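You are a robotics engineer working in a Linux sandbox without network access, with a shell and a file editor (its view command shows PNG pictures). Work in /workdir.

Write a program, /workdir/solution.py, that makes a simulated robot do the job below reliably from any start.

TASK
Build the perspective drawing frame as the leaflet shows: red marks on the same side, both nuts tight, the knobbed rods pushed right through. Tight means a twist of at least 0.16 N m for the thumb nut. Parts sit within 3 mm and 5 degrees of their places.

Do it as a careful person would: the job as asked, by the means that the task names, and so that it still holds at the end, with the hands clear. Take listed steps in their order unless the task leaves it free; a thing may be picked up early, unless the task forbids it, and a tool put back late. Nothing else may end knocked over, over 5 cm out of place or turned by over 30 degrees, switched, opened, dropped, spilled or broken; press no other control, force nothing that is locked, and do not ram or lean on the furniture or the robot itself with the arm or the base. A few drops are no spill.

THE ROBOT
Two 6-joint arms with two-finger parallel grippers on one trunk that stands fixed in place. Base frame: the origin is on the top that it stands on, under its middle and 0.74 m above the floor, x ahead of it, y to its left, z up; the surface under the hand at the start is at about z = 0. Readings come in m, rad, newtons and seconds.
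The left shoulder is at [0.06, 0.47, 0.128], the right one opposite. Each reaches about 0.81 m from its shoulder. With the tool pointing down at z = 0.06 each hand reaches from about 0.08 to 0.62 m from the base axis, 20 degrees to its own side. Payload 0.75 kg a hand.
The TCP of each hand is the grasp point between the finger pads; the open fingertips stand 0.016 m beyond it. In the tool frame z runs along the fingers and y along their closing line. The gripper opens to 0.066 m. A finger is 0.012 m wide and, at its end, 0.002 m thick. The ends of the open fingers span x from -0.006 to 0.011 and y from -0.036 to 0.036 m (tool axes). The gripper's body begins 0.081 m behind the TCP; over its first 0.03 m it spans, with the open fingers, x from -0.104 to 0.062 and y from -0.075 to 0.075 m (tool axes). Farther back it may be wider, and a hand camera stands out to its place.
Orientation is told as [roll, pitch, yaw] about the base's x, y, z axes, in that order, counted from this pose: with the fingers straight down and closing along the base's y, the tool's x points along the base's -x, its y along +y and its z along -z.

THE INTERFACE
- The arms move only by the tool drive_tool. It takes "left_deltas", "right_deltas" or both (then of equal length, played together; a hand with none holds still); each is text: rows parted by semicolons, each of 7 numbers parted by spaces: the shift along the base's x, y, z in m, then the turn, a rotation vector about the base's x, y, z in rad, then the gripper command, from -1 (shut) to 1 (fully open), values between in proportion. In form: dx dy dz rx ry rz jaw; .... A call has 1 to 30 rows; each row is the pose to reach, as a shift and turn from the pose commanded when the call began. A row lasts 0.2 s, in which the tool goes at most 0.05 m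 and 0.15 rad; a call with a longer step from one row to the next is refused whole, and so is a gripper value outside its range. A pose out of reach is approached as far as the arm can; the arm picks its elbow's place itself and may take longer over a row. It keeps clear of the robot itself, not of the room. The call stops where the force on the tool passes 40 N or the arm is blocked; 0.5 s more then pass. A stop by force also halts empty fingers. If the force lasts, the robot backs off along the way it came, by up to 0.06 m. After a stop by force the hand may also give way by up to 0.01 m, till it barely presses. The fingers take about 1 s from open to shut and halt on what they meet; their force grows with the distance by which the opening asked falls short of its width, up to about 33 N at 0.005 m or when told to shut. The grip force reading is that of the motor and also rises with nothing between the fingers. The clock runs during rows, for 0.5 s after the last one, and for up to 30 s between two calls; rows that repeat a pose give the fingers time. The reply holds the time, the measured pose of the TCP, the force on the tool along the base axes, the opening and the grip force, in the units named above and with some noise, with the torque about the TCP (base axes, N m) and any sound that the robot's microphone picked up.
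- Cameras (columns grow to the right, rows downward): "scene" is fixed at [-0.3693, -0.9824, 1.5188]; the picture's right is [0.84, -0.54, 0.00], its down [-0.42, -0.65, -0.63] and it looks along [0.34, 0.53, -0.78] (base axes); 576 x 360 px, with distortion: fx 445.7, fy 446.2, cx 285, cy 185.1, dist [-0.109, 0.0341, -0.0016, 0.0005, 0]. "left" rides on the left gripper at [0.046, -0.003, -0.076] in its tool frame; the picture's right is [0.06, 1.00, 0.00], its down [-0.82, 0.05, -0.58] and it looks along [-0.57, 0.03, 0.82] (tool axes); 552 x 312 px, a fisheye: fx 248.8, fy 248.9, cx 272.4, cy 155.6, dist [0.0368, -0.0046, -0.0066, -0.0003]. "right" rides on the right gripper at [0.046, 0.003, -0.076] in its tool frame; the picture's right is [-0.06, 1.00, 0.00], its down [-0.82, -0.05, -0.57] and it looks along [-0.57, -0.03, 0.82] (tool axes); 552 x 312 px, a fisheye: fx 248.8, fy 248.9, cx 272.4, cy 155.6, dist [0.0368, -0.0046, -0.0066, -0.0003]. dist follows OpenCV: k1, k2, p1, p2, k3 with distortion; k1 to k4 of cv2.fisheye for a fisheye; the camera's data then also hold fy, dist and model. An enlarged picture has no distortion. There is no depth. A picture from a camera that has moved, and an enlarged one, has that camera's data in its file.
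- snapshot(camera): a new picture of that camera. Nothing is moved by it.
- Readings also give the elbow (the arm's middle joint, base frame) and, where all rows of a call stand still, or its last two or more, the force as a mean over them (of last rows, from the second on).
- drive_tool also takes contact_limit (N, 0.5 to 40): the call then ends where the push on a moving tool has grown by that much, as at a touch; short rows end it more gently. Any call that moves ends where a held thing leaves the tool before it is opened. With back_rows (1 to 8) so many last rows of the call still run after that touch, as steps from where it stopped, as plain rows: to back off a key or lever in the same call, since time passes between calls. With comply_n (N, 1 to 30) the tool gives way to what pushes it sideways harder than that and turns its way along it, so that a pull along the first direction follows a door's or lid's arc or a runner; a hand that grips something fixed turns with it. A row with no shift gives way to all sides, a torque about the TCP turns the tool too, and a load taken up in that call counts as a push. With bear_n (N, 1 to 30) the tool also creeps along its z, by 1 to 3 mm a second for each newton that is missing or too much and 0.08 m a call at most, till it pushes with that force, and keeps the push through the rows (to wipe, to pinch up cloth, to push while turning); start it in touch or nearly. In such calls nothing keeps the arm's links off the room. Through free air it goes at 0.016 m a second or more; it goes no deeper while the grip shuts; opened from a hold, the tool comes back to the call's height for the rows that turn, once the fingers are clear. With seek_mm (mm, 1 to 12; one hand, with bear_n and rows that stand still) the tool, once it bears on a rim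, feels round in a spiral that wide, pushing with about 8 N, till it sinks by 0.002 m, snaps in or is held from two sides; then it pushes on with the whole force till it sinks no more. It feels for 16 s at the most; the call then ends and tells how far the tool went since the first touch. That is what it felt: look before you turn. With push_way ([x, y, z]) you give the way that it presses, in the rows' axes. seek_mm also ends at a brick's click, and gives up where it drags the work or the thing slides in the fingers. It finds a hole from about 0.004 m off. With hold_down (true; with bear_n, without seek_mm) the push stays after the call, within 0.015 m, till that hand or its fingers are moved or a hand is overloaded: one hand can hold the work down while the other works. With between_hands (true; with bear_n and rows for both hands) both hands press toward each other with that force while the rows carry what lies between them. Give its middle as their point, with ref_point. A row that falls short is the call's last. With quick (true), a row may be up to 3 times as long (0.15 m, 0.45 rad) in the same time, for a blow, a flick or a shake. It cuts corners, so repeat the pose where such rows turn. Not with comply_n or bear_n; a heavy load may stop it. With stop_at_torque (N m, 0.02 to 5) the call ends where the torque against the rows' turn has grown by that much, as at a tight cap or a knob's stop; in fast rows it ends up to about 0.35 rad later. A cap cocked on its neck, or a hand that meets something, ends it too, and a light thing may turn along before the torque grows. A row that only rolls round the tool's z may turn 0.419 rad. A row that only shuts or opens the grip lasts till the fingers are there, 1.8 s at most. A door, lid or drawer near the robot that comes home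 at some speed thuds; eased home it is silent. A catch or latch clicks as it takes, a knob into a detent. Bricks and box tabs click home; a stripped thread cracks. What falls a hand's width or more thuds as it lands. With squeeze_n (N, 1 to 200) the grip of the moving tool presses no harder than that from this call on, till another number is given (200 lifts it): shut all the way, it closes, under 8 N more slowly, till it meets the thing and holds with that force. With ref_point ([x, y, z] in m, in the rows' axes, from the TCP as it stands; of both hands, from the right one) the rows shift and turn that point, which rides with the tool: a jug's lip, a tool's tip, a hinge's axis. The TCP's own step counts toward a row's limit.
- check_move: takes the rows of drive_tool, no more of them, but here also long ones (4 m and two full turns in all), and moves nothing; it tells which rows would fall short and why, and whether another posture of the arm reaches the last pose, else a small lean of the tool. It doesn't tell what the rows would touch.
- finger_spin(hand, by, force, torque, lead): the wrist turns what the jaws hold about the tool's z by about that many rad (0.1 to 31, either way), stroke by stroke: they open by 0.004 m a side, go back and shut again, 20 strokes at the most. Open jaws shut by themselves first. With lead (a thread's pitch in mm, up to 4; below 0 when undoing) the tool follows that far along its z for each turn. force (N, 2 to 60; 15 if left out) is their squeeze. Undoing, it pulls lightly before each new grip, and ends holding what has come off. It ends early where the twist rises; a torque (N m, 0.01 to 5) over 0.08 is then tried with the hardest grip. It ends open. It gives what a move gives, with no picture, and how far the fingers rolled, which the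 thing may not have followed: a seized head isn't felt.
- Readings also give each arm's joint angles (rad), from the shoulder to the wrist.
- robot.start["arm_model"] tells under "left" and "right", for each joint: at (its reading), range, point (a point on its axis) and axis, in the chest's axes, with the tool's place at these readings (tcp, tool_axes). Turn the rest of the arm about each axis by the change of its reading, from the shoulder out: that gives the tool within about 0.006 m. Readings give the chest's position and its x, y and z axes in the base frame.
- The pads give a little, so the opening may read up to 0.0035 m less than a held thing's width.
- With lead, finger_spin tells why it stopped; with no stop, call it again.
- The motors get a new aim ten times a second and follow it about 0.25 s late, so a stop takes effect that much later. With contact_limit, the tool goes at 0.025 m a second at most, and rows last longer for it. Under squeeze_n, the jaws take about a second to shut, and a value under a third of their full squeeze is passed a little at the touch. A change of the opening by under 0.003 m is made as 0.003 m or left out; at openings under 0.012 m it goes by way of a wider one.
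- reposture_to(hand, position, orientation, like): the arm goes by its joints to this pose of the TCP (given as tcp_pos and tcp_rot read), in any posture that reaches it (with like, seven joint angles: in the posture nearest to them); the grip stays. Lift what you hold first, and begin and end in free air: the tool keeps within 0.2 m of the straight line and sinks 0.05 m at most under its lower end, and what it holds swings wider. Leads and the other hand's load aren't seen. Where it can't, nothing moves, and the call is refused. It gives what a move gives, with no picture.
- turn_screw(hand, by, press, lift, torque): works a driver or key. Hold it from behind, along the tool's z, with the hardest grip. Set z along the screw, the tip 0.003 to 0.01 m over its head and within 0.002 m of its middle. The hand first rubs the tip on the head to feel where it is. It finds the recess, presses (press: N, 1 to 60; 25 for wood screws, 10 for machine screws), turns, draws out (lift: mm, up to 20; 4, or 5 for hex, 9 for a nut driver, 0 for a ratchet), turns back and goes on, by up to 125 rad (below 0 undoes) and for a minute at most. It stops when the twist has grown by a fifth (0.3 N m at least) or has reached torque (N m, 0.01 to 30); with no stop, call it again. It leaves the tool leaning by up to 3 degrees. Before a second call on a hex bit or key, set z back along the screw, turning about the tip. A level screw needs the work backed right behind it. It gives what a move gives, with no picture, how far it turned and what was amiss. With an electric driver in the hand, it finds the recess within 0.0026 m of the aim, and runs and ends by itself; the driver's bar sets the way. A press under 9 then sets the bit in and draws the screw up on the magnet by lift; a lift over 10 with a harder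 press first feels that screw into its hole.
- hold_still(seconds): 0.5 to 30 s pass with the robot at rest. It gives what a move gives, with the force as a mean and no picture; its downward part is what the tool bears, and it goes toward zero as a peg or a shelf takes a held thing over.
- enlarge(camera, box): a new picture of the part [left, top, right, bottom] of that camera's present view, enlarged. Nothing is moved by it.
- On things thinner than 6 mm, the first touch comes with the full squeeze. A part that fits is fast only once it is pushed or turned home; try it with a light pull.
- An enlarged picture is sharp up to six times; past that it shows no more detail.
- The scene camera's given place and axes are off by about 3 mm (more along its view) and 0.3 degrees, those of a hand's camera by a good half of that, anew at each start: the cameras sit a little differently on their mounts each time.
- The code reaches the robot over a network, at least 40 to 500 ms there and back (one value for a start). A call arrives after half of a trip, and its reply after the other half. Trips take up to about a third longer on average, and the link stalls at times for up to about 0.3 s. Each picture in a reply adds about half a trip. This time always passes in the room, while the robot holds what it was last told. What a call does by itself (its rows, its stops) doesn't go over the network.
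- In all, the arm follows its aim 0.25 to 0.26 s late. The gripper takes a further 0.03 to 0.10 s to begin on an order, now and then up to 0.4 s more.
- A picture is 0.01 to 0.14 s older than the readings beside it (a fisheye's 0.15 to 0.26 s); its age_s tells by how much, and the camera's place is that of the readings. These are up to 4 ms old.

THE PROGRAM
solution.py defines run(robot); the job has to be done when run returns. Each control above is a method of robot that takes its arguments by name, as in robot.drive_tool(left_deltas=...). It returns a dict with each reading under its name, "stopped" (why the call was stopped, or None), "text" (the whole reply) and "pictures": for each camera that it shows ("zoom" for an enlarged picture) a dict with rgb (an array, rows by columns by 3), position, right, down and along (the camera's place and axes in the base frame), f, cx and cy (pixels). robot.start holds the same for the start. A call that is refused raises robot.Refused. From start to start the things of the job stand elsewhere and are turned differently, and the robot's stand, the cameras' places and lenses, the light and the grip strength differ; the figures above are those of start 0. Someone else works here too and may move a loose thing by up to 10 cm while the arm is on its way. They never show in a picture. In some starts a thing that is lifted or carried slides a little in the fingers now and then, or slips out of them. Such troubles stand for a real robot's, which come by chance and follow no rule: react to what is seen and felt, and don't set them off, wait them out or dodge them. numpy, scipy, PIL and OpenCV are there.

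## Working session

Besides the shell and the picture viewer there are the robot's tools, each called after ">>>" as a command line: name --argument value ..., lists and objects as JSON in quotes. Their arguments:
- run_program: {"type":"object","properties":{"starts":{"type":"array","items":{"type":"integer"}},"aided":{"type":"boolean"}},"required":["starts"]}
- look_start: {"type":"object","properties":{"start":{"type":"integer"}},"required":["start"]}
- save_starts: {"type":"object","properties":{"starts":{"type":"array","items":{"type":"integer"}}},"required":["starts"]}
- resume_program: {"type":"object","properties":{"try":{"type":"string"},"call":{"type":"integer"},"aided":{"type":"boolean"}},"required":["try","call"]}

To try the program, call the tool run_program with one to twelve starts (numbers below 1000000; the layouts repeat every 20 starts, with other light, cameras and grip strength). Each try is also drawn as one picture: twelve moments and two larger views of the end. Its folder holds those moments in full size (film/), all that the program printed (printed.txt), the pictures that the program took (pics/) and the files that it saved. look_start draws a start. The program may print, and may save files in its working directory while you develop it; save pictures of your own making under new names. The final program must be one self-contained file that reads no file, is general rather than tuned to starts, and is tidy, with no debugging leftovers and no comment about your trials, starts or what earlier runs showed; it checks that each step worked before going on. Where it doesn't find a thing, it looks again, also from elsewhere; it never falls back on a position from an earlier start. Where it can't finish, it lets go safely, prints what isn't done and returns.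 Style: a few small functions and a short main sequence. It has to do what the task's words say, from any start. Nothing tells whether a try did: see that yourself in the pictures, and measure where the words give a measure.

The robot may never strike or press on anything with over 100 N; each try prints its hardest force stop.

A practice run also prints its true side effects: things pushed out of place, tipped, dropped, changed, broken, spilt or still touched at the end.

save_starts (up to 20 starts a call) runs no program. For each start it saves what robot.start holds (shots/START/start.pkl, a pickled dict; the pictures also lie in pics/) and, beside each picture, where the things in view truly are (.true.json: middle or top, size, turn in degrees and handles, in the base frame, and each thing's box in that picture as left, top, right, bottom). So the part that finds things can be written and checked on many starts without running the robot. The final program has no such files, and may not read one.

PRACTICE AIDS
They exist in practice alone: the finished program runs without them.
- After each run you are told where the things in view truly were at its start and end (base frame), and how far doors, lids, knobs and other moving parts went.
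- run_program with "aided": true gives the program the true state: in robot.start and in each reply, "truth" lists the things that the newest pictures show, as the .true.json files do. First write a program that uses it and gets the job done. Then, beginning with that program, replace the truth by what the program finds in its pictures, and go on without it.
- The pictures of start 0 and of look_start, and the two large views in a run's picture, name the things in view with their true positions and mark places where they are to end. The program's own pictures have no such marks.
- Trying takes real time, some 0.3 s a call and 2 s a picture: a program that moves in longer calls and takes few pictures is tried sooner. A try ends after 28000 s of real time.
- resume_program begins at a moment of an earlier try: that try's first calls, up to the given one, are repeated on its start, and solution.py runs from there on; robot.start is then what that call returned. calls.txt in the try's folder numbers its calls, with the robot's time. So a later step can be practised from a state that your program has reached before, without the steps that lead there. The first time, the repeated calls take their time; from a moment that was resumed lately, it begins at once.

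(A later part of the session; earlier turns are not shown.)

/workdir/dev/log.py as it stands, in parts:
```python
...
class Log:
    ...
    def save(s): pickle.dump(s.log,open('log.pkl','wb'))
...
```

```bash
cd /workdir; sed -n '1085,1175p' runs/052_start452/trace.txt | cut -c1-200; echo ......; sed -n '1478,1556p' runs/052_start452/trace.txt | cut -c1-200
```

```text
[727 1720s]    fit@727 board 0.87x68 moved (-0.1 0.4 -0.4)(0.1 -0.0 -0.1) 
[727 1720s]    fit@727 upright 0.00x0 moved (0.0 0.0 0.0)(0.0 0.0 0.0) REJECTED
[727 1720s]    fit@727 upright 0.00x0 moved (0.0 0.0 0.0)(0.0 0.0 0.0) REJECTED
[727 1720s]    fit@727 rail 0.00x0 moved (0.0 0.0 0.0)(0.0 0.0 0.0) REJECTED
[727 1720s]    fit@727 post 0.96x156 moved (0.0 0.0 0.1)(0.0 -0.1 0.1) 
[727 1720s] look -> True off (0.3 -0.1 17.2)(0.0 -0.1 0.0)
[728 1723s]    l n8 to (143.9 5.6 83.1) miss (-1.1 -0.2 0.7)(-0.1 -0.1 0.2) F(0.2 0.3 1.9) op 15.2 sag(1 -0 0 1 -3 0) 
[729 1723s]    fit@729 board 0.83x47 moved (0.4 -0.2 0.1)(-0.0 -0.0 0.1) 
[729 1723s]    fit@729 upright 0.00x0 moved (0.0 0.0 0.0)(0.0 0.0 0.0) REJECTED
[729 1723s]    fit@729 upright 0.00x0 moved (0.0 0.0 0.0)(0.0 0.0 0.0) REJECTED
[729 1723s]    fit@729 rail 0.00x0 moved (0.0 0.0 0.0)(0.0 0.0 0.0) REJECTED
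[729 1723s]    fit@729 post 0.99x260 moved (0.1 -0.2 -0.2)(-0.2 0.0 0.2) 
[729 1723s] look -> True off (0.5 -1.1 18.4)(0.1 -0.2 0.2)
[730 1727s]    l n14 to (143.7 5.7 74.4) miss (-1.2 -0.3 -0.4)(0.0 -0.3 0.2) F(-0.1 -1.1 1.5) op 15.2 push 
[730 1727s] peck -> post aside (0.0 0.0) True (0.3 -0.9 8.7)
[730 1727s] enter -> 14 True (0.3 -0.9 8.7)
[731 1729s]    l n3 to (143.7 5.7 65.4) miss (-0.8 -0.0 -1.1)(0.1 0.1 -0.1) F(0.7 -0.3 9.3) op 15.2 push 
[732 1729s]    fit@732 board 0.95x42 moved (-0.3 0.1 -0.2)(0.1 -0.0 -0.0) 
[732 1729s]    fit@732 upright 0.00x0 moved (0.0 0.0 0.0)(0.0 0.0 0.0) REJECTED
[732 1729s]    fit@732 upright 0.00x0 moved (0.0 0.0 0.0)(0.0 0.0 0.0) REJECTED
[732 1729s]    fit@732 rail 0.00x0 moved (0.0 0.0 0.0)(0.0 0.0 0.0) REJECTED
[732 1729s]    fit@732 post 0.98x151 moved (-0.1 0.0 0.2)(-0.1 -0.0 -0.1) 
[732 1729s] look -> True off (0.2 -0.7 -0.7)(-0.1 -0.1 -0.2)
[732 1729s] press_home -> True (0.2 -0.7 -0.7)
[733 1731s]    l n1 to (143.2 5.6 64.5) miss (0.0 0.1 0.1)(-0.0 0.0 -0.0) F(-0.5 1.5 -0.1) op 15.2 push 
[735 1735s]    l n8 to (144.0 5.1 119.6) miss (-0.7 0.1 -1.4)(0.2 0.1 -0.1) F(-0.6 -0.4 -3.1) op 33.3 sag(1 0 -1 4 -2 0) 
[736 1735s]    fit@736 board 0.78x117 moved (-0.4 -0.2 0.1)(-0.0 -0.0 -0.3) 
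[736 1735s]    fit@736 post 1.00x100 moved (-0.2 0.2 -0.1)(-0.3 -0.2 0.1) 
[736 1735s] install -> done
[737 1736s] install ===== peep sight
[737 1736s] fetch peep sight (253.2 175.9 45.0) yaw -59.0 z (0.0 0.0 1.0) by left tilt 16 w 5 cost 1.1 cpu 217
[738 1742s]    l n23 to (245.1 189.3 116.9) miss (-0.8 -1.4 2.9)(-0.4 0.1 -0.1) F(0.1 -1.6 2.7) op 23.2 sag(0 -1 2 1 -4 -2) 
[739 1742s]    fit@739 stand 0.99x141 moved (0.3 -2.3 0.7)(-0.2 -0.0 -0.0) 
[739 1742s]    fit@739 peep sight 0.94x46 moved (0.2 -0.3 0.0)(0.3 0.2 0.2) 
[740 1746s]    l n9 to (248.2 183.2 97.7) miss (0.1 1.0 -0.7)(0.1 0.0 0.1) F(0.9 0.4 1.0) op 23.2 sag(0 -0 1 2 -4 -1) 
[741 1746s]    fit@741 stand 1.00x35 moved (1.2 -0.5 0.2)(-0.0 -0.0 0.0) 
[741 1746s]    fit@741 peep sight 0.82x96 moved (-0.0 0.1 -0.0)(0.1 -0.0 -0.1) 
[742 1751s]    l n15 to (254.0 174.8 64.0) miss (-0.4 -1.1 -0.6)(-0.3 0.1 0.1) F(1.3 -0.4 1.8) op 23.2 sag(0 -1 1 -2 -2 2) 
[743 1752s] fetch -> opening 4.5
[744 1755s]    l n7 to (253.6 173.9 103.1) miss (-0.5 1.9 -2.0)(0.3 0.1 0.1) F(-0.6 0.3 -3.4) op 4.5 sag(-1 0 -1 2 -0 2) 
[745 1757s]    l n4 to (253.1 175.9 141.1) miss (0.0 0.9 0.5)(0.1 -0.0 0.1) F(-0.2 -0.4 -3.0) op 4.5 sag(-1 1 -0 2 0 2) 
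[746 1760s]    l n13 to (143.0 7.4 152.2) miss (1.9 -0.4 -0.8)(0.3 0.0 0.0) F(-0.7 6.3 -3.2) op 4.5 sag(1 0 -1 6 1 2) 
[747 1760s]    fit@747 board 0.81x140 moved (-0.2 1.0 -0.6)(0.2 0.0 -0.0) 
[747 1760s]    fit@747 post 1.00x98 moved (0.1 0.1 -0.1)(0.0 0.1 0.0) 
[747 1760s]    fit@747 upright 0.88x76 moved (0.4 0.4 0.0)(-0.0 0.0 0.0) 
[747 1760s]    fit@747 upright 0.00x0 moved (0.0 0.0 0.0)(0.0 0.0 0.0) REJECTED
[747 1760s]    fit@747 rail 0.00x0 moved (0.0 0.0 0.0)(0.0 0.0 0.0) REJECTED
[747 1760s]    fit@747 peep sight 0.84x73 moved (-0.0 0.1 0.3)(-0.4 -0.2 0.0) 
[747 1760s] look -> True off (0.9 2.1 45.9)(0.3 -0.2 0.0)
[748 1764s]    l n9 to (143.2 7.2 125.9) miss (-0.6 -0.7 0.8)(-0.3 -0.4 -0.2) F(0.1 -0.8 2.1) op 4.5 sag(0 -0 -0 3 -4 -1) 
[749 1764s]    fit@749 board 0.79x92 moved (0.1 0.0 -0.1)(0.0 -0.0 -0.0) 
[749 1764s]    fit@749 post 1.00x81 moved (0.0 -0.2 0.0)(-0.0 0.0 -0.0) 
[749 1764s]    fit@749 upright 0.63x58 moved (0.1 0.1 0.0)(-0.0 0.0 -0.0) 
[749 1764s]    fit@749 upright 0.00x0 moved (0.0 0.0 0.0)(0.0 0.0 0.0) REJECTED
[749 1764s]    fit@749 rail 0.00x0 moved (0.0 0.0 0.0)(0.0 0.0 0.0) REJECTED
[749 1764s]    fit@749 peep sight 0.80x75 moved (0.1 0.8 -0.1)(-0.1 0.1 -0.1) 
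[749 1764s] look -> True off (0.0 -0.4 20.7)(0.4 -0.3 -0.3)
[750 1767s]    l n8 to (143.1 6.2 126.0) miss (-0.2 -0.8 0.9)(-0.3 0.1 0.2) F(0.3 -0.7 0.7) op 4.5 sag(0 -1 0 0 -3 1) 
[751 1767s]    fit@751 board 1.00x25 moved (0.1 -0.0 0.0)(-0.0 -0.0 -0.0) 
[751 1767s]    fit@751 post 0.99x180 moved (-0.1 -0.4 -0.3)(-0.0 0.1 0.0) 
[751 1767s]    fit@751 upright 0.00x0 moved (0.0 0.0 0.0)(0.0 0.0 0.0) REJECTED
[751 1767s]    fit@751 upright 0.00x0 moved (0.0 0.0 0.0)(0.0 0.0 0.0) REJECTED
[751 1767s]    fit@751 rail 0.00x0 moved (0.0 0.0 0.0)(0.0 0.0 0.0) REJECTED
[751 1767s]    fit@751 peep sight 0.95x127 moved (0.0 0.4 0.3)(-0.4 0.3 -0.3) 
[751 1767s] look -> True off (0.5 -0.4 21.5)(-0.2 -0.7 -0.1)
[752 1772s]    l n14 to (143.1 5.3 116.5) miss (-0.5 -3.2 6.2)(-0.9 -0.1 -0.2) F(0.7 -1.5 8.1) op 4.5 push 
[752 1772s] peck -> peep sight aside (0.0 0.0) False (4.1 0.1 17.2)
[753 1774s]    l n9 to (143.1 5.3 125.5) miss (0.2 -0.5 0.9)(-0.1 -0.1 0.2) F(0.6 -1.0 2.2) op 4.5 sag(0 -1 1 -1 -3 2) 
[754 1774s]    fit@754 board 1.00x27 moved (0.2 0.0 0.0)(-0.0 -0.0 -0.0) 
[754 1774s]    fit@754 post 1.00x169 moved (0.1 -0.8 0.0)(-0.0 0.0 0.1) 
[754 1774s]    fit@754 upright 0.00x0 moved (0.0 0.0 0.0)(0.0 0.0 0.0) REJECTED
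[754 1774s]    fit@754 upright 0.00x0 moved (0.0 0.0 0.0)(0.0 0.0 0.0) REJECTED
[754 1774s]    fit@754 rail 0.00x0 moved (0.0 0.0 0.0)(0.0 0.0 0.0) REJECTED
[754 1774s]    fit@754 peep sight 0.90x122 moved (-0.1 0.1 0.1)(0.1 0.4 -0.1) 
[754 1774s] look -> True off (-0.3 -0.3 21.0)(-0.3 -0.0 -0.1)
[755 1779s]    l n14 to (143.2 4.5 116.4) miss (-0.1 -3.2 6.1)(-1.1 0.1 0.1) F(0.7 -2.0 9.7) op 4.5 push 
[755 1779s] peck -> peep sight aside (0.0 0.0) False (4.1 0.3 17.1)
[756 1782s]    l n9 to (143.2 4.5 125.4) miss (0.5 0.8 -1.3)(0.2 0.2 0.2) F(0.0 -1.1 1.6) op 4.5 sag(1 -0 -0 2 -1 5) 
[757 1782s]    fit@757 board 1.00x26 moved (0.0 0.0 -0.0)(-0.0 -0.0 0.0) 
[757 1782s]    fit@757 post 1.00x143 moved (0.5 0.4 -0.1)(0.0 0.0 -0.2) 
[757 1782s]    fit@757 upright 0.00x0 moved (0.0 0.0 0.0)(0.0 0.0 0.0) REJECTED
[757 1782s]    fit@757 upright 0.00x0 moved (0.0 0.0 0.0)(0.0 0.0 0.0) REJECTED
[757 1782s]    fit@757 rail 0.00x0 moved (0.0 0.0 0.0)(0.0 0.0 0.0) REJECTED
[757 1782s]    fit@757 peep sight 0.84x128 moved (0.0 0.0 -0.0)(-0.4 0.0 0.1) 
[757 1782s] look -> True off (-0.4 -0.2 18.8)(-0.2 -0.2 0.4)
[758 1787s]    l n14 to (143.6 4.7 116.4) miss (-0.9 -3.0 6.9)(-1.0 -0.2 -0.0) F(0.1 -0.7 6.5) op 4.5 push 
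[758 1787s] peck -> peep sight aside (0.0 0.0) False (3.9 -0.2 17.9)
[759 1790s]    l n9 to (143.5 4.7 125.4) miss (-1.0 -0.3 0.6)(-0.1 -0.2 -0.3) F(-0.4 -0.9 1.5) op 4.5 sag(0 -0 0 1 -3 1) 
[760 1790s]    fit@760 board 1.00x26 moved (-0.2 -0.0 -0.0)(0.0 0.0 -0.0) 
[760 1790s]    fit@760 post 0.99x154 moved (-0.0 -0.3 -0.1)(0.0 0.0 0.0) 
[760 1790s]    fit@760 upright 0.00x0 moved (0.0 0.0 0.0)(0.0 0.0 0.0) REJECTED
......
[849 1998s]    l n9 to (142.6 2.0 127.5) miss (-0.4 0.3 -0.6)(0.2 0.0 -0.5) F(1.0 -0.9 0.9) op 4.5 sag(1 -1 0 1 -2 -1) 
[850 1998s]    fit@850 board 0.88x107 moved (-0.2 -0.2 0.1)(-0.0 0.0 -0.0) 
[850 1998s]    fit@850 post 1.00x87 moved (0.2 0.1 -0.0)(0.0 -0.0 -0.0) 
[850 1998s]    fit@850 upright 0.73x71 moved (0.1 0.1 0.0)(-0.0 0.0 -0.0) 
[850 1998s]    fit@850 upright 0.00x0 moved (0.0 0.0 0.0)(0.0 0.0 0.0) REJECTED
[850 1998s]    fit@850 rail 0.00x0 moved (0.0 0.0 0.0)(0.0 0.0 0.0) REJECTED
[850 1998s]    fit@850 peep sight 0.77x79 moved (0.0 0.4 -0.1)(0.4 -0.2 0.2) 
[850 1998s] look -> True off (-1.0 -0.4 19.1)(0.1 0.6 -0.3)
[851 2001s]    l n8 to (142.9 1.9 127.6) miss (0.1 -0.3 1.3)(-0.2 -0.1 0.4) F(0.4 -1.1 2.7) op 4.5 sag(1 -1 1 -1 -2 3) 
[852 2001s]    fit@852 board 1.00x29 moved (0.1 -0.0 -0.0)(-0.0 -0.0 0.0) 
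[852 2001s]    fit@852 post 1.00x220 moved (-0.0 -0.2 -0.0)(-0.0 0.0 -0.0) 
[852 2001s]    fit@852 upright 0.00x0 moved (0.0 0.0 0.0)(0.0 0.0 0.0) REJECTED
[852 2001s]    fit@852 upright 0.00x0 moved (0.0 0.0 0.0)(0.0 0.0 0.0) REJECTED
[852 2001s]    fit@852 rail 0.00x0 moved (0.0 0.0 0.0)(0.0 0.0 0.0) REJECTED
[852 2001s]    fit@852 peep sight 0.78x132 moved (-0.0 0.4 -0.2)(1.5 0.1 -0.2) 
[852 2001s] look -> True off (-1.0 -0.2 21.1)(-0.3 1.3 0.2)
[853 2006s]    l n14 to (142.7 0.7 118.9) miss (-0.9 -0.6 0.9)(-0.2 -0.2 0.1) F(0.7 0.0 1.9) op 4.5 push 
[853 2006s] peck -> peep sight aside (1.2 0.0) True (2.0 -0.6 11.9)
[853 2006s] enter -> 16 True (2.0 -0.6 11.9)
[854 2007s]    l n4 to (142.8 1.8 107.9) miss (-2.3 -3.2 3.9)(-1.0 0.0 -0.1) F(-0.3 -1.9 8.9) op 4.5 push 
[855 2007s]    fit@855 board 0.93x98 moved (-0.0 0.1 -0.1)(0.0 0.0 0.0) 
[855 2007s]    fit@855 post 0.92x113 moved (0.3 2.2 -0.1)(0.0 -0.0 0.1) 
[855 2007s]    fit@855 upright 0.72x65 moved (0.1 0.1 0.0)(-0.0 0.0 -0.0) 
[855 2007s]    fit@855 upright 0.00x0 moved (0.0 0.0 0.0)(0.0 0.0 0.0) REJECTED
[855 2007s]    fit@855 rail 0.00x0 moved (0.0 0.0 0.0)(0.0 0.0 0.0) REJECTED
[855 2007s]    fit@855 peep sight 0.76x68 moved (-0.1 -0.4 0.3)(-0.5 -0.1 -0.1) 
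[855 2007s] look -> True off (7.3 -1.7 4.2)(0.3 -1.5 -0.2)
[856 2010s]    l n3 to (143.2 4.0 107.7) miss (-2.6 -5.1 4.4)(-1.4 -0.0 -0.1) F(-0.6 -5.5 11.8) op 4.5 push 
[857 2010s]    fit@857 board 0.90x96 moved (0.1 -0.1 0.1)(-0.0 -0.0 -0.0) 
[857 2010s]    fit@857 post 0.89x116 moved (0.2 0.8 -0.0)(0.0 -0.0 0.1) 
[857 2010s]    fit@857 upright 0.70x65 moved (0.0 0.0 0.0)(-0.0 0.0 -0.0) 
[857 2010s]    fit@857 upright 0.00x0 moved (0.0 0.0 0.0)(0.0 0.0 0.0) REJECTED
[857 2010s]    fit@857 rail 0.00x0 moved (0.0 0.0 0.0)(0.0 0.0 0.0) REJECTED
[857 2010s]    fit@857 peep sight 0.80x69 moved (0.0 0.1 0.3)(0.1 -0.2 -0.0) 
[857 2010s] look -> True off (7.3 -1.7 4.6)(0.4 -1.3 -0.2)
[857 2010s] wiggle (5, 0.003) at (7.3 -1.7 4.6)
[858 2017s]    l n26 to (143.4 4.8 112.1) miss (-2.3 -2.0 1.0)(-0.4 -0.1 0.0) F(2.0 -6.4 4.6) op 4.5 push 
[859 2018s]    l n3 to (143.4 4.8 107.4) miss (-2.6 -4.2 5.1)(-1.1 -0.1 -0.2) F(-1.1 -2.2 11.9) op 4.5 push 
[860 2018s]    fit@860 board 0.91x93 moved (-0.0 -0.1 0.0)(-0.0 -0.0 -0.0) 
[860 2018s]    fit@860 post 0.78x117 moved (0.3 1.7 -0.1)(0.0 -0.0 0.1) 
[860 2018s]    fit@860 upright 0.69x63 moved (-0.1 -0.1 0.1)(-0.0 -0.0 -0.0) 
[860 2018s]    fit@860 upright 0.00x0 moved (0.0 0.0 0.0)(0.0 0.0 0.0) REJECTED
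[860 2018s]    fit@860 rail 0.00x0 moved (0.0 0.0 0.0)(0.0 0.0 0.0) REJECTED
[860 2018s]    fit@860 peep sight 0.79x71 moved (0.0 0.1 0.1)(0.2 -0.1 0.0) 
[860 2018s] look -> True off (7.0 -1.8 5.1)(0.3 -0.8 -0.2)
[860 2018s] wiggle (5, 0.006) at (7.0 -1.8 5.1)
[861 2025s]    l n26 to (143.8 6.5 112.5) miss (-2.4 -1.7 1.2)(-0.4 -0.2 -0.0) F(2.1 -7.7 4.3) op 4.5 push 
[862 2027s]    l n3 to (143.8 6.5 107.3) miss (-3.2 -4.2 5.4)(-1.1 -0.1 -0.4) F(-1.5 -2.8 12.5) op 4.5 push 
[863 2027s]    fit@863 board 0.91x95 moved (-0.1 -0.1 0.1)(-0.0 0.0 -0.0) 
[863 2027s]    fit@863 post 0.81x111 moved (-0.4 -0.3 0.0)(-0.0 -0.0 -0.0) 
[863 2027s]    fit@863 upright 0.63x66 moved (0.0 -0.0 0.1)(-0.0 -0.0 -0.0) 
[863 2027s]    fit@863 upright 0.00x0 moved (0.0 0.0 0.0)(0.0 0.0 0.0) REJECTED
[863 2027s]    fit@863 rail 0.00x0 moved (0.0 0.0 0.0)(0.0 0.0 0.0) REJECTED
[863 2027s]    fit@863 peep sight 0.74x72 moved (0.0 0.1 0.1)(0.5 -0.1 0.1) 
[863 2027s] look -> True off (4.9 -1.8 5.3)(0.3 -0.6 -0.3)
[863 2027s] wiggle (8, 0.006) at (4.9 -1.8 5.3)
[864 2034s]    l n26 to (143.4 6.4 112.6) miss (-2.0 -2.0 0.4)(-0.4 0.1 -0.2) F(1.8 -6.7 7.3) op 4.5 push 
[865 2035s]    l n3 to (143.4 6.4 107.3) miss (-2.5 -5.4 4.5)(-1.4 -0.1 -0.2) F(0.1 -6.7 15.7) op 4.5 push 
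[866 2035s]    fit@866 board 0.94x97 moved (-0.1 0.0 -0.1)(0.0 0.0 -0.0) 
[866 2035s]    fit@866 post 0.93x107 moved (-0.2 -2.9 0.2)(-0.0 0.0 0.1) 
[866 2035s]    fit@866 upright 0.78x64 moved (0.1 0.1 0.0)(-0.0 -0.0 -0.0) 
[866 2035s]    fit@866 upright 0.00x0 moved (0.0 0.0 0.0)(0.0 0.0 0.0) REJECTED
[866 2035s]    fit@866 rail 0.00x0 moved (0.0 0.0 0.0)(0.0 0.0 0.0) REJECTED
[866 2035s]    fit@866 peep sight 0.78x71 moved (0.3 2.0 -1.0)(2.5 -0.3 0.1) 
[866 2035s] look -> True off (0.8 -1.6 3.3)(0.3 1.2 -0.1)
[866 2035s] press_home -> True (0.8 -1.6 3.3)
[867 2037s]    l n1 to (140.9 1.0 111.7) miss (-0.1 0.1 0.3)(-0.0 0.0 -0.0) F(0.4 -1.0 1.4) op 4.5 push 
[869 2041s]    l n8 to (144.0 22.8 162.1) miss (-1.7 0.4 -1.0)(0.3 0.2 -0.0) F(0.2 0.6 -2.8) op 22.5 sag(-1 -0 0 3 -0 -0) 
[870 2041s]    fit@870 board 0.84x180 moved (-0.1 -0.1 -0.0)(0.0 0.0 0.0) 
[870 2041s]    fit@870 post 1.00x71 moved (0.1 -0.8 -0.0)(0.0 0.0 0.1) 
[870 2041s]    fit@870 peep sight 0.19x45 moved (-0.6 0.1 -0.0)(-0.1 -0.7 0.4) REJECTED
[870 2041s]    fit@870 board 0.84x180 moved (-0.0 0.0 0.0)(0.0 -0.0 -0.0) 
[870 2041s]    fit@870 post 1.00x71 moved (0.0 -0.1 0.0)(-0.0 0.0 0.1) 
[870 2041s]    fit@870 peep sight 0.30x45 moved (-0.9 -2.4 1.3)(0.3 -1.4 0.4) REJECTED
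[870 2041s] TROUBLE in install the peep sight is not where it was
[870 2041s] recover keep=False
[871 2045s]    l n8 to (142.3 23.2 290.0) miss (0.7 0.5 0.2)(-0.3 -0.0 0.4) F(-1.3 5.3 -3.1) op 22.5 sag(-1 0 0 -1 -1 5) 
[872 2046s]    r n2 to (198.3 -420.4 290.0) miss (0.8 -1.2 2.9)(0.1 -0.5 -1.0) F(0.2 -1.0 -0.4) op 32.3 sag(-2 1 -2 4 -3 6) 
[873 2050s]    l n13 to (120.0 250.0 290.0) miss (1.2 -1.5 0.6)(0.2 0.0 0.1) F(0.7 -2.4 3.3) op 66.0 sag(0 -1 1 2 -0 7) 
```

```bash
cd /workdir; cat src/k_build.py
```

```text
# ---------------------------------------------------------------- handling the parts

# A seat is a pose on a parent. Its mouths are how far short of it the part meets a hole, the stride is the step by
# which to feel round for one, and play and sag tell how the part may stand once it is let go.
Seat = collections.namedtuple("Seat", "parent pose mouths stride play sag", defaults=[np.eye(4)])
FULL_GRIP, LIGHT_GRIP = 200, 12
IN_HAND = spread((1.5, 0.5, 1.5), (1, 2.5, 1))
SLID = spread((4, 0.5, 6), (1, 8, 1))


def reach_for(world, arm, thing, hold):
    """Bring the open fingers round the thing, looking at it on the way."""
    world.park(world.other(arm))
    arm.jaw = min(hold.width + GAPE, OPEN)
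    world.travel(arm, thing.world @ hold.pose @ shift(-Z * BACK))
    world.confirm(arm, thing, (thing.world @ hold.pose)[:3, 3], 0.55)
    back = -(thing.world @ hold.pose)[:3, 2] * 0.01
    arm.settle(shift(back * 3.5) @ thing.world @ hold.pose, back)
    world.confirm(arm, thing, (thing.world @ hold.pose)[:3, 3], 0.35)
    end = thing.world @ hold.pose
    arm.go(arm.run_up(shift(back * 3) @ end, back) + arm.line(shift(back * 3) @ end, end, 0.006))
    if hold.overlap < 0.004:
        arm.glide(shift(-Z * 0.004) @ end, 0.002, push=np.r_[-2 * Z, 0, 0, 0])


def close_on(arm, part, width, squeeze):
    """Shut the fingers, which have to meet the part at its width."""
    arm.grip(0, squeeze_n=squeeze)
    if not max(width - 0.005, 0.0015) < arm.opening < width + 0.003:
        arm.grip(width + GAPE)
        arm.glide(arm.hand.T @ shift(-Z * BACK))
        raise Trouble(f"the fingers missed the {part.name}")
    arm.held_width = arm.opening


def fetch(world, part, carry):
    """Grip the part. The hand's pose is kept among its misses unless that works."""
    arm, hold, world.in_work = carry.arm, carry.hold, part
    part.misses.append(part.world @ hold.pose)
    reach_for(world, arm, part, hold)
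    off = gap(np.eye(4), inv(arm.hand.T) @ part.world @ hold.pose)
    close_on(arm, part, hold.width, FULL_GRIP)
    part.misses.pop()
    part.origin = part.destination = (part.parent, part.T)
    part.T, part.parent, arm.held = twist(off * (1, 0, 1, 0, 1, 0)) @ inv(hold.pose), arm.hand, part
    world.belief.reset(part, in_axes(part.T, IN_HAND))


def pick_up(world, part, carry):
    """Grip the part and lift it; out of a hole, so high that it comes free even if it slides in the fingers."""
    arm, in_hole = carry.arm, part.parent in world.named("stand")
    fetch(world, part, carry)
    arm.glide(shift(Z * LIFT) @ arm.hand.T)
    if in_hole:
        arm.rise(arm.hand.T[2, 3] + LIFT)


def let_go(world, arm, parent, T, doubt, back=BACK):
    """Open the fingers on a part that now stands at T on the parent, and draw the hand back."""
    part = arm.held
    arm.relax()
    arm.grip(arm.opening + GAPE if arm.holding else OPEN)
    part.T, part.parent, arm.held = T, parent, None
    world.belief.reset(part, doubt)
    arm.glide(arm.hand.T @ shift(-Z * back))


def look_at_held(world, view, part, loose):
    """Correct the pose of a part in the fingers, also if it has slid or swung; tells whether it was seen."""
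    T = part.T
    for doubt, degrees in [(IN_HAND * loose, 0)] + [(SLID, degrees) for degrees in (0, 14, -14, 28, -28)]:
        part.T = turn(Y * degrees * DEG) @ T
        world.belief.loosen(part, in_axes(part.T, doubt))
        least = 0.75 if degrees else 0.6
        if world.fit(view, part, least).share >= least:
            return True
    part.T = T
    world.belief.reset(part, in_axes(T, IN_HAND))
    return False


def put_down(world, arm, goal):
    """Stand the held part on a flat top."""
    part = arm.held
    world.travel(arm, shift(Z * LIFT) @ goal @ inv(part.T))
    view = arm.picture(goal[:3, 3], 0.6)
    world.fit(view, world.named("board")[0])
    look_at_held(world, view, part, 1.0)
    end = goal @ inv(part.T)
    arm.settle(shift(Z * 0.008) @ end, Z * 0.01)
    arm.glide(shift(-Z * 0.001) @ end, 0.003, push=np.r_[-2 * Z, 0, 0, 0])
    off = gap(goal, part.world)
    if norm(off[:3]) > 0.008:
        raise Trouble(f"the {part.name} does not come down where it should")
    spot = shift(off[:3] * (1, 1, 0)) @ goal
    let_go(world, arm, None, spot, in_axes(pose(spot[:3, :3]), spread((2, 2, 0), (0, 0, 2))))


def set_aside(world, part, planned):
    """Move a loose part to where planned bodies neither touch it nor wall it in; tells whether it was moved."""
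    def safe(T):
        untouched = merged(planned).apart(part.shape, T, 0.02) > 0.016
        return untouched and plan_carry(world, part, T, [T], planned=planned).cost < limit

    limit = plan_carry(world, part, part.world, [part.world]).cost + 5
    if limit == np.inf or safe(part.world):
        return False
    for spots in free_spots(world, part, [rest_of(part)], part.middle, planned):
        spots = [spot @ twin for spot in spots if safe(spot) for twin in part.kind.twins]
        carry = spots and plan_carry(world, part, part.world, spots)
        if carry and carry.cost < limit + 1:
            pick_up(world, part, carry)
            put_down(world, carry.arm, spots[carry.goal])
            return True
    return False


# ---------------------------------------------------------------- fitting a part into its seat

PECKS = np.array([(0, 0)] * 3 + sorted(itertools.product((0, -1, 1), repeat=2), key=norm)[1:]
                 + [(-2, 0), (2, 0), (0, -2), (0, 2)])
# Tries at pressing a part home: the force in N, the wiggle before it in mm, and the mm that may be left.
PRESSES = ((3, 0, 1.5), (5, 0, 2.5), (6, 3, 3.5), (6, 6, 4), (9, 6, 4), (9, 3, 4.5), (12, 0, 4.5))


class Fitting:
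    """A held part on its way into its seat, along its own z."""

    slack, height = 1.5 * MM, 0

    def __init__(self, world, arm, seat, twin):
        self.world, self.arm, self.part, self.seat, self.twin = world, arm, arm.held, seat, twin
        skin = self.part.shape.skin
        self.tip, self.foot = Z * skin[:, 2].min(), skin[skin[:, 2] < skin[:, 2].min() + 1e-4]

    @property
    def goal(self):
        return self.seat.parent.world @ self.seat.pose @ self.twin

    @property
    def axis(self):
        return self.goal[:3, 2]

    @property
    def entrance(self):
        return apply(self.goal, self.tip + Z * self.seat.mouths[0])

    @property
    def short(self):
        """How far the part has yet to go, at the point of its foot that lags most."""
        return apply(inv(self.goal) @ self.part.world, self.foot)[:, 2].max() - self.tip[2]

    def past(self, mouth):
        return self.short < mouth - self.slack

    def hand_at(self, short, aside=(0, 0)):
        return self.goal @ shift((*aside, short)) @ inv(self.part.T)

    def hand_home(self):
        return self.hand_at(0)

    def push(self, force):
        return np.r_[-force * self.axis, 0, 0, 0]

    def look(self, half_angle, loose):
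        """Correct the poses of the part and its seat; tells whether both were seen."""
        eye, grip = self.arm.camera.world[:3, 3], self.arm.hand.T[:3, 3]
        view = self.arm.picture(eye + unit(self.entrance - eye) + unit(grip - eye) * (half_angle > 0.4), half_angle)
        self.world.nudged(self.seat.parent, 0.8 * self.seat.parent.built)
        marks = self.seat.parent.chain()[::-1]
        marks += [thing for thing in self.world.things if thing.built and thing.name in ("upright", "rail")]
        found = [self.world.fit(view, mark).share >= 0.6 for mark in dict.fromkeys(marks) if mark is not self.part]
        if "rod" in self.part.name and self.short > self.seat.mouths[0]:
            look_at_held(self.world, view, self.part, loose)
            swing_to_tip(view, self.part, grip)
        return look_at_held(self.world, view, self.part, loose) and any(found)

    def line_up(self, mouth, careful):
        """Bring the part just before a mouth of its seat, and look."""
        for half_angle, loose in ((0.6, 0.3), (0.3, 0.05)) if careful else ((0.35, 0.5),):
            tip = apply(self.part.T, self.tip) * (mouth == self.seat.mouths[0])
            self.arm.settle(self.hand_at(mouth + 0.001 + 2 * self.slack), self.axis * 0.009, tip)
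            self.look(half_angle, loose)

    def peck(self, mouth, aside):
        """Push at a mouth, a little aside of its middle; tells whether the part went in."""
        start, end = self.hand_at(mouth + 0.003, aside), self.hand_at(mouth - 0.005, aside)
        self.arm.go(self.arm.run_up(start, self.axis * 0.009) + self.arm.line(start, end, 0.002), self.push(0))
        return self.past(mouth - 0.0005)

    def enter(self, mouth):
        """Peck at a mouth and round it, till the part goes in."""
        for count, aside in enumerate(PECKS * self.seat.stride):
            self.line_up(mouth, careful=count % 4 == 0)
            if self.peck(mouth, aside):
                return True
        return False

    def wiggle(self, force, radius):
        """Circle under a push, so that the part frees itself where it has caught."""
        short, turns = self.short, np.linspace(0, 1, 24)
        ring = np.column_stack([np.cos(4.5 * math.pi * turns), np.sin(4.5 * math.pi * turns)])
        ring *= radius * np.minimum(4 * turns, 1)[:, None]
        joints = [self.arm.joints_for(self.hand_at(short, aside)) for aside in [*ring, ring[-1] / 2, (0, 0)]]
        self.arm.go(joints, self.push(force))

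    def press_home(self):
        """Push the part in, freeing it where it catches; tells whether it is seen to be home."""
        for force, radius, left in PRESSES:
            if not (self.past(self.seat.mouths[0]) or self.enter(self.seat.mouths[0])):
                return False
            if radius:
                self.wiggle(force - 1, radius * MM)
            self.arm.glide(self.hand_home(), 0.005, push=self.push(force))
            self.look(0.6, 1.0)
            if self.short < left * MM:
                return True
        return False

    def go_on(self):
        """Like press_home, for a part that has been gripped anew in its seat."""
        return self.press_home()

    def finish(self):
        """Let go of the part, which is in its seat, and see that it stays."""
        let_go(self.world, self.arm, self.seat.parent, self.seat.pose @ self.seat.sag, self.seat.play)
        self.world.confirm(self.arm, self.part, self.entrance, 0.6)

    def back_out(self):
        """Draw the part out of its seat."""
        self.arm.relax()
        out = self.axis * max(self.seat.mouths[0] + HOVER - self.short, 0)
        self.arm.glide(shift(out) @ self.arm.hand.T, push=self.push(0))


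class Planting(Fitting):
    """A plain rod on its way into its loose hole. Slid down along one wall, it stays upright enough for the rail."""

    def hand_home(self):
        return shift(3 * MM * self.seat.parent.world[:3, 1]) @ self.hand_at(0)


class Threading(Fitting):
    """A knobbed rod on its way through the uprights. It goes by feel, as a level push could slide the board."""

    slack = 3.5 * MM

    def look(self, half_angle, loose):
        return super().look(half_angle, 0.03 if self.past(self.seat.mouths[0]) else loose)

    def approach(self, short):
        if self.short > short + 2 * self.slack:
            self.arm.glide(self.hand_at(short))
            self.look(0.6, 1.0)

    def peck(self, mouth, aside):
        start = self.hand_at(mouth + 2 * self.slack, aside)
        self.arm.go(self.arm.run_up(start, self.axis * 0.009), self.push(0))
        return self.arm.feel(start, self.hand_at(mouth - 3 * self.slack, aside))

    def press_home(self):
        for mouth in self.seat.mouths:
            if not self.past(mouth):
                self.approach(mouth + HOVER)
                if not self.enter(mouth):
                    return False
        self.approach(0.02)
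        self.arm.feel(self.arm.hand.T, self.hand_at(-2 * self.slack))
        self.look(0.6, 1.0)
        return self.short < 2 * self.slack

    def go_on(self):
        """The rod is set level first, as it would bind in its hole."""
        self.arm.glide(self.hand_at(self.short), 0.002)
        return self.press_home()


WRIST_ROLL, PITCH, THREAD, NUT_GAPE, MID_PAD = 2.8, 1 * MM, 6.8 * MM, 50 * MM, 3 * MM * X
# Twists in N m, and the share of the motor's torque beyond its idle friction that is taken to reach the nut.
TIGHT, AMPLE, EFFICIENCY = 0.16, 0.23, 0.8


class Screwing(Fitting):
    """A thumb nut on its way down its stud."""

    height, stud_end = THREAD, 0

    def peck(self, mouth, aside):
        """The nut is on if the hand sinks deeper than it did on the stud's end."""
        super().peck(mouth, aside)
        level = arm_frames(self.arm.side, self.arm.hand.q)[0][2, 3]
        self.stud_end = max(self.stud_end, level)
        return level < self.stud_end - 1.3 * MM

    def press_home(self):
        mouth = self.seat.mouths[0]
        self.line_up(mouth, careful=False)
        self.peck(mouth, (0, 4.5 * MM))
        return self.enter(mouth)

    def go_on(self):
        self.height = norm(self.part.origin[1][:3, 3] - self.seat.pose[:3, 3])
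        return True

    def leave(self, back):
        let_go(self.world, self.arm, self.seat.parent, self.seat.pose @ shift(Z * self.height), self.seat.play, back)

    def grip_anew(self, roll, squeeze, pad=0 * X):
        """Let go, roll the wrist back, which tells its friction, and grip the nut again with this point of the pads."""
        arm, nut = self.arm, self.part
        self.leave(0.02)
        arm.jaw = NUT_GAPE
        if not arm.roll(roll) and roll < -1:
            arm.idle_twists.append(-arm.twist)
        self.world.confirm(arm, nut, nut.middle, 0.4)
        heading = turn(Z * (yaw_of(inv(nut.world) @ arm.hand.T) - math.pi))
        arm.settle(nut.world @ at(0, 0, 20.5) @ heading @ pose(DOWN) @ shift(-pad), self.axis * 0.012)
        close_on(arm, nut, 24 * MM, squeeze)
        nut.origin, arm.held = (nut.parent, nut.T), nut
        nut.attach(arm.hand)
        arm.follow(arm.line(arm.hand.T, shift(-Z * PITCH) @ arm.hand.T, 0.008), self.push(1))

    def tighten(self):
        """Turn on in small steps till the twist is ample or the knurl slips; gives the twist on the nut."""
        arm, felt, narrowest, twist = self.arm, [0, 0], self.arm.opening, 0
        while len(felt) < 45 and twist < AMPLE and arm.opening < narrowest + 0.8 * MM:
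            if arm.roll(0.035, about=MID_PAD):
                break
            felt, narrowest = felt + [arm.twist], min(narrowest, arm.opening)
            twist = max(twist, EFFICIENCY * (np.mean(felt[-3:]) - np.mean(arm.idle_twists)))
        return twist

    def finish(self):
        """Spin the nut down with a light grip, and tighten it with the full one on the same flats of its knurl.

        A twist that is only just enough is tried for again.
        """
        arm, twists = self.arm, []
        arm.grip(0, squeeze_n=LIGHT_GRIP)
        for _ in range(14):
            first = arm.rolled
            seated = arm.roll(WRIST_ROLL - first, 0.25, stop_at_torque=0.05)
            self.height = max(self.height - (arm.rolled - first) / (2 * math.pi) * PITCH, 0)
            if seated:
                self.grip_anew(-math.pi * (arm.rolled > 0.5), FULL_GRIP, MID_PAD)
                twists.append(self.tighten())
                if max(twists) > max(AMPLE - 0.025 * len(twists), TIGHT):
                    print(f"A thumb nut is tightened with about {max(twists):.2f} N m.")
                    self.height = 0
                    return self.leave(BACK)
            self.grip_anew(-WRIST_ROLL - arm.rolled, LIGHT_GRIP)
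        self.leave(BACK)
        raise Trouble("a nut does not get tight")


FITTINGS = {"rod": Planting, "knobbed rod": Threading, "nut": Screwing}


# ---------------------------------------------------------------- building

def seat_poses(part, seat):
    return seat.parent.world @ seat.pose @ part.kind.twins


def held_plan(world, arm, goals, depth):
    """How the part can be brought to one of the goal poses as it is held."""
    return plan_carry(world, arm.held, None, goals, depth, [arm], [Hold(inv(arm.held.T), arm.opening + 0.002, 0, 0)])


def fit_in(world, arm, seat):
    """Put the held part into the seat."""
    part, carry = arm.held, held_plan(world, arm, seat_poses(arm.held, seat), seat.mouths[0])
    if carry.arm is None:
        raise Trouble(f"the {part.name} cannot be brought to its seat as it is held")
    fitting = FITTINGS.get(part.name, Fitting)(world, arm, seat, part.kind.twins[carry.goal])
    if part.name == "nut":
        fitting.twin = turn(Z * (SIDE[arm.side] * arm.joints_for(fitting.hand_at(0))[5] + WRIST_ROLL)) @ fitting.twin
    part.destination = (seat.parent, seat.pose @ shift(Z * fitting.height))
    world.travel(arm, fitting.hand_at(seat.mouths[0] + HOVER))
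    try:
        if not fitting.look(0.6, 1.0):
            raise Trouble(f"the {part.name} or its seat cannot be seen")
        if not fitting.press_home():
            raise Trouble(f"the {part.name} does not go into its seat")
    except Trouble:
        if arm.holding:
            fitting.back_out()
        elif isinstance(fitting, Threading) and fitting.past(seat.mouths[0]):
            part.destination = (seat.parent, seat.pose @ shift(Z * fitting.short))
        raise
    fitting.finish()


def push_home(world, part, seat, halfway=None):
    """Take a new grip on a part that is on its way into its seat, and finish."""
    short = norm(part.T[:3, 3] - seat.pose[:3, 3])
    carry = plan_carry(world, part, part.world, seat_poses(part, seat)[:1], short, ways=part.kind.holds, lift=0)
    if carry.arm is None:
        raise Trouble(f"the {part.name} cannot be gripped to push it home")
    fetch(world, part, carry)
    world.belief.reset(part, in_axes(part.T, IN_HAND / 10))
    arm, fitting = carry.arm, FITTINGS.get(part.name, Fitting)(world, carry.arm, seat, np.eye(4))
    with contextlib.suppress(Trouble):
        if fitting.go_on():
            return fitting.finish()
    if arm.holding and halfway:
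        fitting.seat = halfway
        arm.glide(fitting.hand_at(0), push=fitting.push(0))
        fitting.finish()
    elif arm.holding:
        let_go(world, arm, seat.parent, inv(seat.parent.world) @ part.world, spread(2, 1))
    raise Trouble(f"the {part.name} cannot be pushed home")


def best_carry(world, parts, seat):
    """How to bring one of the parts straight to the seat, and which."""
    plans = [(plan_carry(world, part, part.world, seat_poses(part, seat), seat.mouths[0], ways=part.kind.holds), part)
             for part in parts]
    return min(plans, key=lambda plan: plan[0].cost)


def leave_at(world, arm, parent, T):
    """Leave the held part at this pose on the parent: in a hole of the stand, or resting on a top."""
    if parent and parent.name == "stand":
        depth = 30 * MM - apply(T, arm.held.shape.skin)[:, 2].min()
        fit_in(world, arm, Seat(parent, T, [depth], 1 * MM, spread(0.5, 2)))
    else:
        put_down(world, arm, parent.world @ T if parent else T)


def take_one(world, parts, seats):
    """Pick up the part that is best placed for one of the seats; if none is, move one to a better place first."""
    for _ in range(4):
        for seat in seats:
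            carry, part = best_carry(world, parts, seat)
            if carry.arm:
                pick_up(world, part, carry)
                return carry.arm
        relays = [(plan_relay(world, part, seat_poses(part, seats[0])[0], seats[0].mouths[0]), part) for part in parts]
        relay, part = min(relays, key=lambda plan: plan[0].cost)
        if not relay.carry:
            break
        pick_up(world, part, relay.carry)
        leave_at(world, relay.carry.arm, relay.parent, relay.pose)
    raise Trouble(f"no way is found to bring a {parts[0].name} to its seat")


def install(world, name, *seats):
    """Build in one part of this name, from whatever state an earlier attempt has left. A second seat is halfway in."""
    parts, home = [part for part in world.named(name) if not part.built], seats[0]
    part, seat = next((part for part in parts if part.parent is home.parent), None), None
    if part is None:
        arm = next((arm for arm in world.arms if arm.held), None) or take_one(world, parts, seats)
        part = arm.held
        seat = next((seat for seat in seats if held_plan(world, arm, seat_poses(part, seat), seat.mouths[0]).arm), home)
        fit_in(world, arm, seat)
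    if seat is not home:
        push_home(world, part, *seats)
    part.seat = home


def steps(world):
    """The leaflet's steps: a part's name and its seat, and a seat halfway in where it may need a new grip."""
    board, rail, post = (world.named(name)[0] for name in ("board", "rail", "post"))
    hole = at(0, 0, 99)
    in_one_hole = in_axes(inv(hole), spread((0.4, 0.4, 3), (2, 0.7, 0))), hole @ turn(Y * 5 * DEG) @ inv(hole)
    in_both_holes = spread((0.4, 0.4, 3), (0.2, 0.2, 0))
    for x in (91, -91):
        yield "upright", Seat(board, at(x, 65, 37), [24 * MM], 0.6 * MM, spread((0.4, 0.4, 0.2), (0.4, 0.4, 1.5)))
    for x in (40, 0, -40):
        yield "rod", Seat(board, at(x, 75, 13), [24 * MM], 1.5 * MM, spread(0.3, (2.5, 2.5, 0)))
    yield "rail", Seat(board, at(0, 69, 157), [24 * MM], 1.5 * MM, spread(0.4, 1))
    for x in (91, -91):
        yield "nut", Seat(rail, at(x, -4, 16), [8.5 * MM], 1.3 * MM, spread((0.4, 0.4, 1), (0.5, 0.5, 0)))
    for z in (77, 117):
        yield ("knobbed rod", Seat(board, at(-110, 65, 0) @ lying(z), [212 * MM, 30 * MM], 1.6 * MM, in_both_holes),
               Seat(board, at(-8, 65, 0) @ lying(z), [110 * MM], 1.6 * MM, *in_one_hole))
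    yield "post", Seat(board, at(0, -75, 25), [14 * MM], 0.6 * MM, spread(0.4, 1))
    yield "peep sight", Seat(post, at(0, 0, 31.8), [16 * MM], 0.6 * MM, spread(0.4, 1))
```

```bash
cd /workdir; python3 -c "
from PIL import Image
import glob
n=['0747','0751','0754','0852','0855','0866','0870']
ims=[Image.open('runs/052_start452/o%s.jpg'%k) for k in n]
print([i.size for i in ims])
W=500
ims=[i.resize((W,int(i.size[1]*W/i.size[0]))) for i in ims]
H=max(i.size[1] for i in ims)
o=Image.new('RGB',(W*4,H*2))
for k,i in enumerate(ims): o.paste(i,((k%4)*W,(k//4)*H))
o.save('/tmp/m.png')
"; sed -n '/peep/,+22p' src/d_parts.py | head -80
```

```text
[(552, 552), (552, 552), (552, 552), (552, 552), (552, 552), (552, 552), (552, 552)]
def peep_shape():
    shape = Shape().box((-6, -2.5, 0), (6, 2.5, 16), lambda m: m[2] == 16)
    shape.box((-9.8, -2.5, 16), (9.8, 2.5, 24.5), lambda m: m[2] == 24.5 or (m[0], m[2]) == (0, 16))
    shape.solid(np.vstack([circle((0, y, 40), Y, 18, 16) for y in (-2.5, 2.5)]))
    for s in (-1, 1):
        shape.ring((0, 2.5 * s, 40), Y * s, 18, walls=True).ring((0, 2.5 * s, 40), Y * s, 4.8)
    return shape


def leaflet_shape():
    corners = [(x, y, z) for x in (-210, 210) for y, z in ((-96, 0), (46, 265), (96, 0))]
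    return Shape().solid(corners).outline([corners[k] for k in (0, 1, 4, 3)], unit((0, -265, 142)), hole=-1)


def robot_shape():
    """The trunk, and the arms' bases with the berth that the robot gives them."""
    shape = Shape().tube((0, 0, 0), (0, 0, 80), 53).tube((0, 0, 80), (0, 0, 135), 36).tube((0, 0, 135), (0, 0, 600), 22)
    for side in SIDE:
        foot = shoulder(side) / MM * (1, 1, 0)
        shape.tube(foot, foot + Z * 80, 108, 120).tube(foot + Z * 80, foot + Z * 160, 120, 65)
    return shape


    "peep sight": Kind(
        peep_shape(), spins(2), [lying(2.5, 90)],
        holds({(0, 0, 50): 0}, [5, 0] * 2, TILTS | {0: 1.5, 8: 1}) + holds({(0, 0, 46): 4}, [0, 36] * 2, TILTS)
        + holds({(0, 0, 43): 7}, [5, 0] * 2, dict.fromkeys((45, -45, 70, -70), 0), at(3.9, 0, 9))
        + holds({(0, 0, 40): 0}, [0, 36] * 2, {45: 8, 60: 7.5} | ACROSS, PINCH),
        holds({(0, 0, 40): 1}, [0, 36] * 2, ANYHOW, PINCH)),
}

# Further poses in which a part may come to rest after a fall, and the parts' colours as tones() gives them.
LANDINGS = {
    "upright": [at(0, 0, 24)],
    "rod": [at(0, 0, 6)],
    "peep sight": [at(0, 0, 14), at(0, 0, 5.7) @ turn(Y * 72 * DEG), at(0, 0, 5) @ turn(Y * 52 * DEG)],
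    "nut": [at(0, 0, 17) @ pose(DOWN), at(0, 0, 5.6) @ turn(Y * 55 * DEG)],
}
BEECH, BRASS, STEEL, BLACK = (4.85, 0.57, 0.47), (4.8, 0.5, 0.7), (5.1, 0.05, 0.03), (3.85, 0.05, 0.03)
COLOURS = {"upright": BEECH, "rail": BEECH, "post": BEECH, "rod": BRASS, "knobbed rod": BRASS, "nut": STEEL,
           "peep sight": BLACK}

# Where the stand and the rest hold their parts, in their own axes.
STOCK = {
    "stand": [("upright", at(x, 35, 30)) for x in (-70, -5)] + [("rod", at(x, -35, 6)) for x in (-75, -30, 15)]
    + [("peep sight", at(65, -35, 14))],
```

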